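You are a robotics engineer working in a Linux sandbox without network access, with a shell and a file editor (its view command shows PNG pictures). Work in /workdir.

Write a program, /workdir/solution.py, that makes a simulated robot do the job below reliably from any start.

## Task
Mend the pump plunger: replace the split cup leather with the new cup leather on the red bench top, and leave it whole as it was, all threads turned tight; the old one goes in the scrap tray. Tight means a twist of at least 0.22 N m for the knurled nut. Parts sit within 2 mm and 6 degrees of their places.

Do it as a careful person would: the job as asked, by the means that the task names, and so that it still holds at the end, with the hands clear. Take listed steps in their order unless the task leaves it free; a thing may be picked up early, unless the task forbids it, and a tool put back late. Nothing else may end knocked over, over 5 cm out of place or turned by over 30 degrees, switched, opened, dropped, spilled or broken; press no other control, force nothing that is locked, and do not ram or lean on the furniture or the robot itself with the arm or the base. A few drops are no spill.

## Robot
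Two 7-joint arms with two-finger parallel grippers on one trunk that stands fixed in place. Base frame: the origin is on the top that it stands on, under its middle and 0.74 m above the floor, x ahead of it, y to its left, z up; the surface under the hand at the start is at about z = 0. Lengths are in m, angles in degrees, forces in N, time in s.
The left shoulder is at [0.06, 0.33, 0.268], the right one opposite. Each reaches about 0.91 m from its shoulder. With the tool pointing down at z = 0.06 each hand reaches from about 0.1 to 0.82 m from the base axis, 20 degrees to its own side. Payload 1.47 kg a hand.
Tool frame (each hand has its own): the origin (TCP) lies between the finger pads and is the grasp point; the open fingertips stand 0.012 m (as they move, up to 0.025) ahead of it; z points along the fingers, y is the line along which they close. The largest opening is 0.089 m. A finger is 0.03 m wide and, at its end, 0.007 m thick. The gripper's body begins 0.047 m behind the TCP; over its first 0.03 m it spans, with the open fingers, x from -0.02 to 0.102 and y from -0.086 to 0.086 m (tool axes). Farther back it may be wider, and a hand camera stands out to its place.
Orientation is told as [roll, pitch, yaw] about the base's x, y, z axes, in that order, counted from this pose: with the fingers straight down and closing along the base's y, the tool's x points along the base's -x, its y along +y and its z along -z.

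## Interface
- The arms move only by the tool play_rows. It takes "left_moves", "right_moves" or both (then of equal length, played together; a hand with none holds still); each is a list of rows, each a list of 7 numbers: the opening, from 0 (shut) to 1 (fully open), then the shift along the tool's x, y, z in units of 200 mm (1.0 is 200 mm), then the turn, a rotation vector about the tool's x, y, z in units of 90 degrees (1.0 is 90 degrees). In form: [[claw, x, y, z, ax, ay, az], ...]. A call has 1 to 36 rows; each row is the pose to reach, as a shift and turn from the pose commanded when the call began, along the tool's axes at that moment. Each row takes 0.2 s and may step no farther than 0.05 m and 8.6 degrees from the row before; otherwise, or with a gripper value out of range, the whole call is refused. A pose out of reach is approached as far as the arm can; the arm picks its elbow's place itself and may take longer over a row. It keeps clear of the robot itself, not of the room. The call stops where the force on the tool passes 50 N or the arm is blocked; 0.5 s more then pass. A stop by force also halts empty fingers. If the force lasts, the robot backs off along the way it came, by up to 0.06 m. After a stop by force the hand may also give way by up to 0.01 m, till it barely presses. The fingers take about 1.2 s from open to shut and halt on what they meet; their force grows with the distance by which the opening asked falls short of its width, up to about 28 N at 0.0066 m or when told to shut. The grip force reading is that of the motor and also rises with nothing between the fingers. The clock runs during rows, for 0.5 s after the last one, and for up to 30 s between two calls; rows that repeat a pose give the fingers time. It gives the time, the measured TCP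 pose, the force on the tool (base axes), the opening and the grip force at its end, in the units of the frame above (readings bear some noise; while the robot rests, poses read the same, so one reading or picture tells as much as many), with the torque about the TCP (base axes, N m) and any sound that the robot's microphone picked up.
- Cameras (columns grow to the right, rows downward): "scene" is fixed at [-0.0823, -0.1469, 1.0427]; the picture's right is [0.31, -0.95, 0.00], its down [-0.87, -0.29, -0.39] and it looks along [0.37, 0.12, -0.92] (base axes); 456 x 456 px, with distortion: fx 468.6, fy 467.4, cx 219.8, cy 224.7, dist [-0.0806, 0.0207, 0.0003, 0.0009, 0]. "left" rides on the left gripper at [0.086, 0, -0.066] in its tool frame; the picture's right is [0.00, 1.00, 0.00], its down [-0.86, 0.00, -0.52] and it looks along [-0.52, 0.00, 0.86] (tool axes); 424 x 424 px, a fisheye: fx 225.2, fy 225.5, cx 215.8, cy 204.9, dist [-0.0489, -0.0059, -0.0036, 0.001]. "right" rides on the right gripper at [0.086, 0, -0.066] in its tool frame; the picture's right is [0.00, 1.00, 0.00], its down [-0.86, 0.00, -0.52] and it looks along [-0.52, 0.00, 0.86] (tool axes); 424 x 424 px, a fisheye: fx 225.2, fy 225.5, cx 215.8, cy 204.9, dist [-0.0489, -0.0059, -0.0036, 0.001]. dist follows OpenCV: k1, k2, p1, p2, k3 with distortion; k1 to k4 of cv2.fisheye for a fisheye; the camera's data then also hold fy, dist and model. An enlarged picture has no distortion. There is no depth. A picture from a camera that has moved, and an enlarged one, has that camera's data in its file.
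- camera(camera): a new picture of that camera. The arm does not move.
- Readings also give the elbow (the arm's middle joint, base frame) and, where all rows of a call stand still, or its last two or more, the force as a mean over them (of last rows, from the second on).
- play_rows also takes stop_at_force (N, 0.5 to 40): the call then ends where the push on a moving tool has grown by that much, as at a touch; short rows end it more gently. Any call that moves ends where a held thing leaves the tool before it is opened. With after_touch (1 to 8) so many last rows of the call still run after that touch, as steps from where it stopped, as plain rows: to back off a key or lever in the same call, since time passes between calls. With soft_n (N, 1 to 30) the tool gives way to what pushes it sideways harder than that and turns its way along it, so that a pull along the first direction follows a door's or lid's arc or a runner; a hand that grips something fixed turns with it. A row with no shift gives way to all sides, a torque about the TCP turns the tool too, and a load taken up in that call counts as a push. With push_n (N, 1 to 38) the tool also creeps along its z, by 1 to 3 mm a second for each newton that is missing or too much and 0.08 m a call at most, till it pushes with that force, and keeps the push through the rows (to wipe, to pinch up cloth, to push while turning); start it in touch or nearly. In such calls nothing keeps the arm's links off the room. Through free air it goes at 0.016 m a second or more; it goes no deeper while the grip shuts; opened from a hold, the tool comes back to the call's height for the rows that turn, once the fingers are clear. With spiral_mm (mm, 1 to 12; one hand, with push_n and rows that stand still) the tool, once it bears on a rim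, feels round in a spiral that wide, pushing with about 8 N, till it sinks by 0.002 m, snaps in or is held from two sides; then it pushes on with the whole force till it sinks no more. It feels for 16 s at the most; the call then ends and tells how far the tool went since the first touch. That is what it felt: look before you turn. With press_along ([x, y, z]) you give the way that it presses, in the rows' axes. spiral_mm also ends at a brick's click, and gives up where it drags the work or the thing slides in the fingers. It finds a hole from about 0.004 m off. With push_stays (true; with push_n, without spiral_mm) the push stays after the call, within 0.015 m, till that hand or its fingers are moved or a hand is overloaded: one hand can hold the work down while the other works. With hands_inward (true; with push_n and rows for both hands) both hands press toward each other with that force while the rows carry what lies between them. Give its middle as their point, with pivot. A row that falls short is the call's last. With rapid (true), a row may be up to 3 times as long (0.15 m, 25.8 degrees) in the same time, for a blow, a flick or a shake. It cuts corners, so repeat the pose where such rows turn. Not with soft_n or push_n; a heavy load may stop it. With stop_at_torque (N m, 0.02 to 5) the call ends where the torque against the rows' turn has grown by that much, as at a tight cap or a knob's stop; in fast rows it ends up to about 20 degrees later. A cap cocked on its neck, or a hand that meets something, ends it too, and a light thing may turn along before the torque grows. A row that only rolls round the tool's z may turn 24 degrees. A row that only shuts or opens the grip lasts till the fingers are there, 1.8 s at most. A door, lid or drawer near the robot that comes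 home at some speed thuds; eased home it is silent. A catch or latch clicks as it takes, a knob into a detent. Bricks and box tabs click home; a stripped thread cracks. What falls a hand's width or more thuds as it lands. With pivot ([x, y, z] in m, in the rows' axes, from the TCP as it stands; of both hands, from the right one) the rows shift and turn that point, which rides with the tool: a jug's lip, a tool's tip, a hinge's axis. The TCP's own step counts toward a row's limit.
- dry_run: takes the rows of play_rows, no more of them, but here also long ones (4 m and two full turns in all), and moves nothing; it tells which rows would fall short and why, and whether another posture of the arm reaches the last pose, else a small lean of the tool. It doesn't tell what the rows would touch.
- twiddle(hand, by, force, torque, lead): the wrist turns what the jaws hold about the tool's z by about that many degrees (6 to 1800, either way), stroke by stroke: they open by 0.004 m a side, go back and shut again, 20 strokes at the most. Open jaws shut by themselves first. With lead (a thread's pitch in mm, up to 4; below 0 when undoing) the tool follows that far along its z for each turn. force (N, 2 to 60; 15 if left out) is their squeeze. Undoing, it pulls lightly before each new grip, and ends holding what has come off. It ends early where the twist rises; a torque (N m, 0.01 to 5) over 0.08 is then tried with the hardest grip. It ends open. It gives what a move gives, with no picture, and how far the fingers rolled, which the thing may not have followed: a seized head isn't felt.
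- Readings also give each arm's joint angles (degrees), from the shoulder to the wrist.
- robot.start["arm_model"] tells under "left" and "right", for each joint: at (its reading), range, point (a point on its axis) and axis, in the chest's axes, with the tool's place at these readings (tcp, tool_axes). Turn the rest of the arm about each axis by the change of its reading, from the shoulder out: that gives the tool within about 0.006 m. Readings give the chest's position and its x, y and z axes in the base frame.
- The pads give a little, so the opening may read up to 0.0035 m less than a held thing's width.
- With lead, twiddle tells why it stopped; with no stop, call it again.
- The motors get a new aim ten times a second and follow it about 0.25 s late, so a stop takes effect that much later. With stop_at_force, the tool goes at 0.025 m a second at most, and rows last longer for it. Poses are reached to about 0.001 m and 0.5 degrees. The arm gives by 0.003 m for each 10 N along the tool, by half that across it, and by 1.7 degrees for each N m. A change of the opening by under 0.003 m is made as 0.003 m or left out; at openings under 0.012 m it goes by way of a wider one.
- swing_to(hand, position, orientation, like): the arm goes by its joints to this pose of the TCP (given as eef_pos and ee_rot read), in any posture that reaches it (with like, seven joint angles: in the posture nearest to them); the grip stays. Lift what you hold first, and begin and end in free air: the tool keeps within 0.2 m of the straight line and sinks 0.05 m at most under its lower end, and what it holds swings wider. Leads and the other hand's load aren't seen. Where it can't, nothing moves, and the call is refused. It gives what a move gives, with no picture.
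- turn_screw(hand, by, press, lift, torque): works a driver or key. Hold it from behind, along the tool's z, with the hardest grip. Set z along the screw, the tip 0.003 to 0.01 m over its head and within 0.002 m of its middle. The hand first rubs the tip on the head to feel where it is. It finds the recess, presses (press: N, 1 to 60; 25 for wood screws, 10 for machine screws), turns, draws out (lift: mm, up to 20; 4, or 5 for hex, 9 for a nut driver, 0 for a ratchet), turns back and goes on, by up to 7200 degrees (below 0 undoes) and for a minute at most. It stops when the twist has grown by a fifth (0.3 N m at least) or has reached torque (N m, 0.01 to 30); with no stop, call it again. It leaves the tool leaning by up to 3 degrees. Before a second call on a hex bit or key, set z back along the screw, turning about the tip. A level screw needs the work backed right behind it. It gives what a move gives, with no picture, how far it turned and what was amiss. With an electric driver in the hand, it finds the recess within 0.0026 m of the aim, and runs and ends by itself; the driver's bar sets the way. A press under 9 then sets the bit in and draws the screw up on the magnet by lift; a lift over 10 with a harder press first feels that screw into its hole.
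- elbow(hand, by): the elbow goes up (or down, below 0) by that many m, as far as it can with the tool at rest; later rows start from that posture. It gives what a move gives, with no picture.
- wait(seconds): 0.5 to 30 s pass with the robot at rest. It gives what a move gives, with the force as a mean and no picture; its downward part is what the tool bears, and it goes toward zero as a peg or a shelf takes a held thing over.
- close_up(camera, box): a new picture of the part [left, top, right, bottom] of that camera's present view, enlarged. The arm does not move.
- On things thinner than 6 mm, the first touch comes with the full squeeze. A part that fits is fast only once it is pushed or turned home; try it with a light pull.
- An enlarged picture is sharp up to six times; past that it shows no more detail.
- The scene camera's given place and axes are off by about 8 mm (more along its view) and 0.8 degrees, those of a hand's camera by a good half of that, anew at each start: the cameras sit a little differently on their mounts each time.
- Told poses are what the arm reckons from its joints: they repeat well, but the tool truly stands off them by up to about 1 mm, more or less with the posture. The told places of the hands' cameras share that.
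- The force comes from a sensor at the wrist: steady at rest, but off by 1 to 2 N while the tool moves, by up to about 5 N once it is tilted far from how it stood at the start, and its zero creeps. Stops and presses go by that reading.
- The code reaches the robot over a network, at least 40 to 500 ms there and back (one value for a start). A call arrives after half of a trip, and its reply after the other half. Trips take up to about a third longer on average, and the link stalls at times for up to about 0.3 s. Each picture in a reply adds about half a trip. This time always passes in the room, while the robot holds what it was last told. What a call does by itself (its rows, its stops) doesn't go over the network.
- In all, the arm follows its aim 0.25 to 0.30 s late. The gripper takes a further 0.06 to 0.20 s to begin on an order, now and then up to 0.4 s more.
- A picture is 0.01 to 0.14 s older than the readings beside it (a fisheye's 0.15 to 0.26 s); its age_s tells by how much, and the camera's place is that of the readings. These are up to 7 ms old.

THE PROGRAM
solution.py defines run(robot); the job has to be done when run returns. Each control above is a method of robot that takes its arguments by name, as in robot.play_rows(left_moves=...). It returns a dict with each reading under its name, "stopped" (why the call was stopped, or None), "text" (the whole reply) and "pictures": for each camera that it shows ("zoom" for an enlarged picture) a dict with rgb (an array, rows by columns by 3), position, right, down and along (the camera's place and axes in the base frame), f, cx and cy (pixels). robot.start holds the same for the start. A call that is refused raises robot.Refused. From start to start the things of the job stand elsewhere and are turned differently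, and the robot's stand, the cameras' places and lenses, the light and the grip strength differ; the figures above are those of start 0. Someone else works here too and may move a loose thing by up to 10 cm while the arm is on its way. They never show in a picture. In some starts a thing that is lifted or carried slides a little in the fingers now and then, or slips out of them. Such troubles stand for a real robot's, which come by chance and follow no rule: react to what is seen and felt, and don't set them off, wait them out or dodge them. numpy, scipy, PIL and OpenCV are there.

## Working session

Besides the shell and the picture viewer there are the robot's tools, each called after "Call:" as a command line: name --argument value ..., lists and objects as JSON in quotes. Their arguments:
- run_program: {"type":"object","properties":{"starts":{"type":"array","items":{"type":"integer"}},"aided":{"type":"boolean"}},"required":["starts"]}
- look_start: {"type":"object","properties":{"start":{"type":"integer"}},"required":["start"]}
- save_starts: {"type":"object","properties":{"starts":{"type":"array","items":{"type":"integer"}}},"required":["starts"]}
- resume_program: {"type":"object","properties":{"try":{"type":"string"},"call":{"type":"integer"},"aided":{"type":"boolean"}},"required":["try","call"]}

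Start 0 reads:
time: 0.0
left_eef_pos: [0.4556, 0.0805, 0.4194]
left_ee_rot: [0.1, 0.0, 0.1]
left_ft_force: [0.0, 0.0, 0.0]
left_moment: [0.0, 0.0, 0.0]
left_finger_gap: 0.0887
left_gripper_force: 0.1
left_joint angles: [29.1, 0.9, 3.2, 84.3, -0.1, 94.8, -147.6]
left_elbow: [0.1081, 0.3001, 0.5601]
right_eef_pos: [0.2822, -0.2715, 0.4174]
right_ee_rot: [-0.3, 0.0, 0.1]
right_ft_force: [0.0, 0.0, 0.0]
right_moment: [0.0, 0.0, 0.0]
right_finger_gap: 0.0887
right_gripper_force: 0.1
right_joint angles: [60.1, -49.8, -20.9, 120.4, -16.8, 107.0, -138.8]
right_elbow: [-0.0199, -0.506, 0.4939]
chest position: [-0.0001, 0.0, 0.268]
chest axes: [[1.0, 0.0, 0.0], [0.0, 1.0, 0.0], [0.0, 0.0, 1.0]]
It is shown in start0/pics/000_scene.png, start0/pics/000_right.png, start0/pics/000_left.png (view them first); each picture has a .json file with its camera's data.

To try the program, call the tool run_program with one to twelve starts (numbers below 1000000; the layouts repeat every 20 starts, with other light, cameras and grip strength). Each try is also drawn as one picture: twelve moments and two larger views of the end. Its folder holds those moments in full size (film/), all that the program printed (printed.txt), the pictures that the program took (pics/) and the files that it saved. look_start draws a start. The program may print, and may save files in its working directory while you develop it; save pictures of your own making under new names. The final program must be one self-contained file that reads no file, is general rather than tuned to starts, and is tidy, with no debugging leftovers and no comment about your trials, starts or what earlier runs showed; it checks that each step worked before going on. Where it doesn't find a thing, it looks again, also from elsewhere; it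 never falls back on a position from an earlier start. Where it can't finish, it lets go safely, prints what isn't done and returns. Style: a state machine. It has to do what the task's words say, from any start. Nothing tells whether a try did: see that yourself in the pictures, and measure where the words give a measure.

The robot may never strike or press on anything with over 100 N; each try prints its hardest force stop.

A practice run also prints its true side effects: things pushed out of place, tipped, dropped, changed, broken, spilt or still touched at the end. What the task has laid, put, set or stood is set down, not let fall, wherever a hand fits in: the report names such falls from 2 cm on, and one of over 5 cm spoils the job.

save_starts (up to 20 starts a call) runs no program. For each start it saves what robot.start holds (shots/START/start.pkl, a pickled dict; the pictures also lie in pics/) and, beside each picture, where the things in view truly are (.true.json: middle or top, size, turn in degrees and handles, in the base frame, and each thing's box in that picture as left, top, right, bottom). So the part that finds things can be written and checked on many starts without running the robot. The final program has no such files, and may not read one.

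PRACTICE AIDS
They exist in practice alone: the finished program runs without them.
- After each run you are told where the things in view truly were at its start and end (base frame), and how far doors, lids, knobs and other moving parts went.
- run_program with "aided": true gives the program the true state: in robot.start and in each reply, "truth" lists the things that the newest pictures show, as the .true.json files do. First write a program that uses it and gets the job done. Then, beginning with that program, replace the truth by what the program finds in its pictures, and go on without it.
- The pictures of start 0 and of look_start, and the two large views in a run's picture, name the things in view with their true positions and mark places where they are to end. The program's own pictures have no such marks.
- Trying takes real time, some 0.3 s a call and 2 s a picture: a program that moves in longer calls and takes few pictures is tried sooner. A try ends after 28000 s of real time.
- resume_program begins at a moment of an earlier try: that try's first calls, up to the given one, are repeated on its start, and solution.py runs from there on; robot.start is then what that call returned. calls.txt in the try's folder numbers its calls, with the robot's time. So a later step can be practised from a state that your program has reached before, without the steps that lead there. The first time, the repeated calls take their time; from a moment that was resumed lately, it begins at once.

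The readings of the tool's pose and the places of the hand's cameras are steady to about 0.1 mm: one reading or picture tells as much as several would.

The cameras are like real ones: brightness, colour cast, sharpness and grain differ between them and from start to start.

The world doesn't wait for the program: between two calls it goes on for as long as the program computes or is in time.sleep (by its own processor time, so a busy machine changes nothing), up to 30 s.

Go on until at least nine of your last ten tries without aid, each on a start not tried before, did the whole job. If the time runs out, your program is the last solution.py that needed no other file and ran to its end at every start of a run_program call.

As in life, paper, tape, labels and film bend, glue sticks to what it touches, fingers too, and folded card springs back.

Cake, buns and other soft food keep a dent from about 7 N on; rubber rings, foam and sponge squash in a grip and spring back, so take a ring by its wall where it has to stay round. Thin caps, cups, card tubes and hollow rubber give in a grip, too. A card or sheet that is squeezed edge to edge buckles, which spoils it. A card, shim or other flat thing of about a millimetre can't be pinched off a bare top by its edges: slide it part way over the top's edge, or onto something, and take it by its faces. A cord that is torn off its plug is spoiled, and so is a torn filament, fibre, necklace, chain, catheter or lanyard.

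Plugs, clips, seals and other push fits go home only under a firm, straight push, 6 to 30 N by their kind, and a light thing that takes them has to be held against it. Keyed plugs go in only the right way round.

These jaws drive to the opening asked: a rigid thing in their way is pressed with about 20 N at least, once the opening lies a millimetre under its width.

```bash
cd /workdir; ls -laR . | head -50; cat start0/pics/*.json; nproc; free -g; python3 -c "import sys, numpy, scipy, cv2; print(sys.version, numpy.__version__, scipy.__version__, cv2.__version__)"
```

```text
.:
total 16
drwxr-xr-x  4 agent agent 4096 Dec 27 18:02 .
drwxr-xr-x 22 root  root  4096 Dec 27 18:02 ..
drwxr-xr-x  2 agent agent 4096 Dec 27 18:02 pics
drwxr-xr-x  3 agent agent 4096 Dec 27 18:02 start0

./pics:
total 8
drwxr-xr-x 2 agent agent 4096 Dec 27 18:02 .
drwxr-xr-x 4 agent agent 4096 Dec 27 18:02 ..

./start0:
total 12
drwxr-xr-x 3 agent agent 4096 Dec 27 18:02 .
drwxr-xr-x 4 agent agent 4096 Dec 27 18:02 ..
drwxr-xr-x 2 agent agent 4096 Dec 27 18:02 pics

./start0/pics:
total 864
drwxr-xr-x 2 agent agent   4096 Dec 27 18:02 .
drwxr-xr-x 3 agent agent   4096 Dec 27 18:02 ..
-rw-r--r-- 1 agent agent    269 Jan  1  1970 000_left.json
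-rw-r--r-- 1 agent agent 268776 Jan  1  1970 000_left.png
-rw-r--r-- 1 agent agent    275 Jan  1  1970 000_right.json
-rw-r--r-- 1 agent agent 276763 Jan  1  1970 000_right.png
-rw-r--r-- 1 agent agent    278 Jan  1  1970 000_scene.json
-rw-r--r-- 1 agent agent 312602 Jan  1  1970 000_scene.png
{"position": [0.3693, 0.0796, 0.4854], "right": [-0.0016, 1.0, 0.0002], "down": [0.8554, 0.0013, 0.518], "along": [0.518, 0.001, -0.8554], "f": 225.2, "cx": 215.8, "cy": 204.9, "fy": 225.5, "dist": [-0.0489, -0.0059, -0.0036, 0.001], "model": "fisheye", "age_s": 0.217}{"position": [0.1967, -0.2716, 0.4841], "right": [-0.0013, 1.0, -0.0064], "down": [0.8558, 0.0045, 0.5174], "along": [0.5174, -0.0049, -0.8558], "f": 225.2, "cx": 215.8, "cy": 204.9, "fy": 225.5, "dist": [-0.0489, -0.0059, -0.0036, 0.001], "model": "fisheye", "age_s": 0.242}{"position": [-0.0823, -0.1469, 1.0427], "right": [0.3117, -0.9502, 0.0], "down": [-0.8746, -0.2869, -0.3908], "along": [0.3713, 0.1218, -0.9205], "f": 468.6, "cx": 219.8, "cy": 224.7, "fy": 467.4, "dist": [-0.0806, 0.0207, 0.0003, 0.0009, 0], "model": "radial", "age_s": 0.073}2
               total        used        free      shared  buff/cache   available
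Mem:               3           0           3           0           0           3
Swap:              0           0           0
3.13.15 (main, Aug  5 2026, 12:25:43) [GCC 15.3.0] 2.3.5 1.16.1 4.12.0
```

View /workdir/start0/pics/000_scene.png

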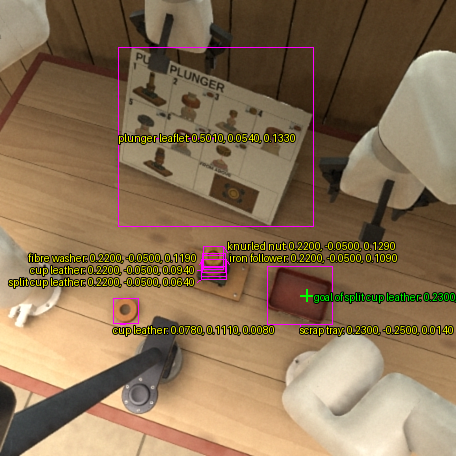

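View /workdir/start0/pics/000_right.png

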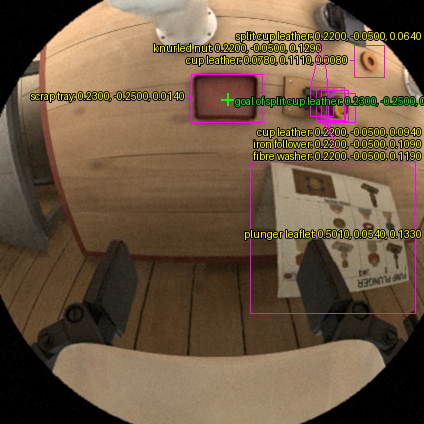

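View /workdir/start0/pics/000_left.png

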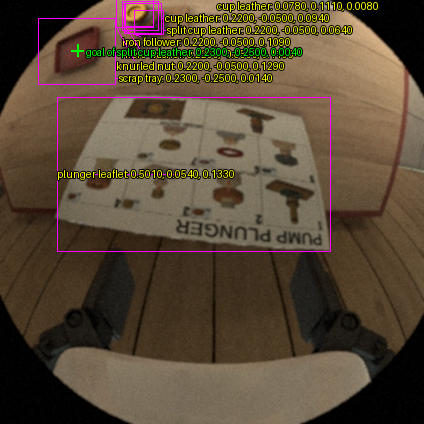

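Call:
save_starts --starts '[0,1,2,3,4,5,6,7,8,9,10,11,12,13,14,15,16,17,18,19]'

```text
shots/0: start.pkl, pics/000_scene.true.json, pics/000_right.true.json, pics/000_left.true.json
shots/1: start.pkl, pics/000_scene.true.json, pics/000_right.true.json, pics/000_left.true.json
shots/2: start.pkl, pics/000_scene.true.json, pics/000_right.true.json, pics/000_left.true.json
shots/3: start.pkl, pics/000_scene.true.json, pics/000_right.true.json, pics/000_left.true.json
shots/4: start.pkl, pics/000_scene.true.json, pics/000_right.true.json, pics/000_left.true.json
shots/5: start.pkl, pics/000_scene.true.json, pics/000_right.true.json, pics/000_left.true.json
shots/6: start.pkl, pics/000_scene.true.json, pics/000_right.true.json, pics/000_left.true.json
shots/7: start.pkl, pics/000_scene.true.json, pics/000_right.true.json, pics/000_left.true.json
shots/8: start.pkl, pics/000_scene.true.json, pics/000_right.true.json, pics/000_left.true.json
shots/9: start.pkl, pics/000_scene.true.json, pics/000_right.true.json, pics/000_left.true.json
shots/10: start.pkl, pics/000_scene.true.json, pics/000_right.true.json, pics/000_left.true.json
shots/11: start.pkl, pics/000_scene.true.json, pics/000_right.true.json, pics/000_left.true.json
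shots/12: start.pkl, pics/000_scene.true.json, pics/000_right.true.json, pics/000_left.true.json
shots/13: start.pkl, pics/000_scene.true.json, pics/000_right.true.json, pics/000_left.true.json
shots/14: start.pkl, pics/000_scene.true.json, pics/000_right.true.json, pics/000_left.true.json
shots/15: start.pkl, pics/000_scene.true.json, pics/000_right.true.json, pics/000_left.true.json
shots/16: start.pkl, pics/000_scene.true.json, pics/000_right.true.json, pics/000_left.true.json
shots/17: start.pkl, pics/000_scene.true.json, pics/000_right.true.json, pics/000_left.true.json
shots/18: start.pkl, pics/000_scene.true.json, pics/000_right.true.json, pics/000_left.true.json
shots/19: start.pkl, pics/000_scene.true.json, pics/000_right.true.json, pics/000_left.true.json
```

```bash
cd /workdir; ls shots/0 shots/0/pics; cat shots/0/pics/000_scene.true.json; python3 -c "
import pickle
d=pickle.load(open('shots/0/start.pkl','rb'))
for k,v in d.items():
    if k=='pictures':
        for c,p in v.items(): print(c,{a:(b if a!='rgb' else b.shape) for a,b in p.items()})
    else: print(k,repr(v))
"
```

```text
shots/0:
pics
start.pkl

shots/0/pics:
000_left.json
000_left.png
000_left.true.json
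000_right.json
000_right.png
000_right.true.json
000_scene.json
000_scene.png
000_scene.true.json
{"time_s": 0.0, "things": [{"name": "cup leather", "centre": [0.078, 0.111, 0.008], "size": [0.054, 0.054, 0.016], "yaw": 87.0, "tilt": 0, "foot_top_z": [0.0, 0.016], "box": [113, 298, 138, 323]}, {"name": "cup leather", "centre": [0.22, -0.05, 0.094], "size": [0.054, 0.054, 0.016], "yaw": -90.0, "tilt": 0, "foot_top_z": [0.086, 0.102], "box": [201, 259, 226, 276]}, {"name": "iron follower", "centre": [0.22, -0.05, 0.109], "size": [0.05, 0.05, 0.015], "yaw": -90.0, "tilt": 0, "foot_top_z": [0.102, 0.117], "box": [202, 253, 225, 272]}, {"name": "fibre washer", "centre": [0.22, -0.05, 0.119], "size": [0.043, 0.043, 0.004], "yaw": -90.0, "tilt": 0, "foot_top_z": [0.117, 0.121], "box": [203, 255, 223, 269]}, {"name": "knurled nut", "centre": [0.22, -0.05, 0.129], "size": [0.04, 0.04, 0.016], "yaw": -90.0, "tilt": 0, "foot_top_z": [0.121, 0.137], "box": [203, 246, 223, 267]}, {"name": "split cup leather", "centre": [0.22, -0.05, 0.064], "size": [0.054, 0.054, 0.016], "yaw": -90.0, "tilt": 0, "foot_top_z": [0.056, 0.072], "box": [201, 266, 226, 279]}, {"name": "plunger scrap", "top": [0.23, -0.25, 0.004], "size": [0.124, 0.094], "yaw": -90.0}, {"name": "plunger leaflet", "centre": [0.501, 0.054, 0.133], "size": [0.42, 0.193, 0.265], "yaw": -97.0, "tilt": 0, "foot_top_z": [0.0, 0.265], "box": [118, 47, 313, 226]}, {"name": "scrap tray", "centre": [0.23, -0.25, 0.014], "size": [0.13, 0.1, 0.028], "yaw": -90.0, "tilt": 0, "foot_top_z": [0.0, 0.028], "box": [267, 266, 332, 324]}]}stopped None
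text 'time: 0.0\nleft_eef_pos: [0.4556, 0.0805, 0.4194]\nleft_ee_rot: [0.1, 0.0, 0.1]\nleft_ft_force: [0.0, 0.0, 0.0]\nleft_moment: [0.0, 0.0, 0.0]\nleft_finger_gap: 0.0887\nleft_gripper_force: 0.1\nleft_joint angles: [29.1, 0.9, 3.2, 84.3, -0.1, 94.8, -147.6]\nleft_elbow: [0.1081, 0.3001, 0.5601]\nright_eef_pos: [0.2822, -0.2715, 0.4174]\nright_ee_rot: [-0.3, 0.0, 0.1]\nright_ft_force: [0.0, 0.0, 0.0]\nright_moment: [0.0, 0.0, 0.0]\nright_finger_gap: 0.0887\nright_gripper_force: 0.1\nright_joint angles: [60.1, -49.8, -20.9, 120.4, -16.8, 107.0, -138.8]\nright_elbow: [-0.0199, -0.506, 0.4939]\nchest position: [-0.0001, 0.0, 0.268]\nchest axes: [[1.0, 0.0, 0.0], [0.0, 1.0, 0.0], [0.0, 0.0, 1.0]]'
time 0.0
left_eef_pos [0.4556, 0.0805, 0.4194]
left_ee_rot [0.1, 0.0, 0.1]
left_ft_force [0.0, 0.0, 0.0]
left_moment [0.0, 0.0, 0.0]
left_finger_gap 0.0887
left_gripper_force 0.1
left_joint angles [29.1, 0.9, 3.2, 84.3, -0.1, 94.8, -147.6]
left_elbow [0.1081, 0.3001, 0.5601]
right_eef_pos [0.2822, -0.2715, 0.4174]
right_ee_rot [-0.3, 0.0, 0.1]
right_ft_force [0.0, 0.0, 0.0]
right_moment [0.0, 0.0, 0.0]
right_finger_gap 0.0887
right_gripper_force 0.1
right_joint angles [60.1, -49.8, -20.9, 120.4, -16.8, 107.0, -138.8]
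right_elbow [-0.0199, -0.506, 0.4939]
chest position [-0.0001, 0.0, 0.268]
chest axes [[1.0, 0.0, 0.0], [0.0, 1.0, 0.0], [0.0, 0.0, 1.0]]
scene {'position': array([-0.0823, -0.1469,  1.0427]), 'right': array([ 0.3117, -0.9502,  0.    ]), 'down': array([-0.8746, -0.2869, -0.3908]), 'along': array([ 0.3713,  0.1218, -0.9205]), 'f': 468.6, 'cx': 219.8, 'cy': 224.7, 'fy': 467.4, 'dist': array([-0.0806,  0.0207,  0.0003,  0.0009,  0.    ]), 'model': 'radial', 'age_s': 0.073, 'rgb': (456, 456, 3)}
right {'position': array([ 0.1967, -0.2716,  0.4841]), 'right': array([-0.0013,  1.    , -0.0064]), 'down': array([0.8558, 0.0045, 0.5174]), 'along': array([ 0.5174, -0.0049, -0.8558]), 'f': 225.2, 'cx': 215.8, 'cy': 204.9, 'fy': 225.5, 'dist': array([-0.0489, -0.0059, -0.0036,  0.001 ]), 'model': 'fisheye', 'age_s': 0.242, 'rgb': (424, 424, 3)}
left {'position': array([0.3693, 0.0796, 0.4854]), 'right': array([-1.6e-03,  1.0e+00,  2.0e-04]), 'down': array([0.8554, 0.0013, 0.518 ]), 'along': array([ 0.518 ,  0.001 , -0.8554]), 'f': 225.2, 'cx': 215.8, 'cy': 204.9, 'fy': 225.5, 'dist': array([-0.0489, -0.0059, -0.0036,  0.001 ]), 'model': 'fisheye', 'age_s': 0.217, 'rgb': (424, 424, 3)}
arm_model {'left': {'at': [29.09, 0.86, 3.24, 84.31, -0.13, 94.83, -147.6], 'range': [[-175.0, 175.0], [-116.0, 118.0], [-175.0, 175.0], [-3.0, 181.0], [-175.0, 175.0], [-95.0, 178.0], [-175.0, 175.0]], 'point': [[0.06, 0.33, 0.0], [0.06, 0.33, 0.0], [0.0639, 0.3279, 0.293], [0.1082, 0.2998, 0.2922], [0.3911, 0.1209, 0.3983], [0.3911, 0.1209, 0.3983], [0.4554, 0.0803, 0.3013]], 'axis': [[0.0, 0.0, -1.0], [0.4862, 0.8739, 0.0], [-0.0132, 0.0073, -0.9999], [0.5347, 0.845, -0.0009], [-0.8421, 0.5328, -0.0842], [0.5346, 0.8451, 0.0015], [-0.0008, -0.0013, 1.0]], 'slides': [False, False, False, False, False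, False, False], 'tcp': [0.4556, 0.0805, 0.1515], 'tool_axes': [[-1.0, -0.0014, -0.0008], [-0.0014, 1.0, 0.0013], [0.0008, 0.0013, -1.0]]}, 'right': {'at': [60.06, -49.84, -20.91, 120.44, -16.81, 106.98, -138.81], 'range': [[-175.0, 175.0], [-116.0, 118.0], [-175.0, 175.0], [-3.0, 181.0], [-175.0, 175.0], [-95.0, 178.0], [-175.0, 175.0]], 'point': [[0.06, -0.33, 0.0], [0.06, -0.33, 0.0], [-0.0518, -0.524, 0.189], [-0.0197, -0.506, 0.2265], [0.225, -0.3202, 0.3965], [0.225, -0.3202, 0.3965], [0.2822, -0.2707, 0.2993]], 'axis': [[0.0, 0.0, 1.0], [-0.8666, 0.4991, 0.0], [-0.3814, -0.6622, 0.6449], [-0.6946, 0.6657, 0.2727], [0.7191, 0.6321, 0.2888], [-0.6592, 0.7519, -0.0043], [0.0002, -0.0055, -1.0]], 'slides': [False, False, False, False, False, False, False], 'tcp': [0.2822, -0.2715, 0.1495], 'tool_axes': [[-1.0, -0.0009, -0.0002], [-0.0009, 1.0, -0.0055], [0.0002, -0.0055, -1.0]]}}
```

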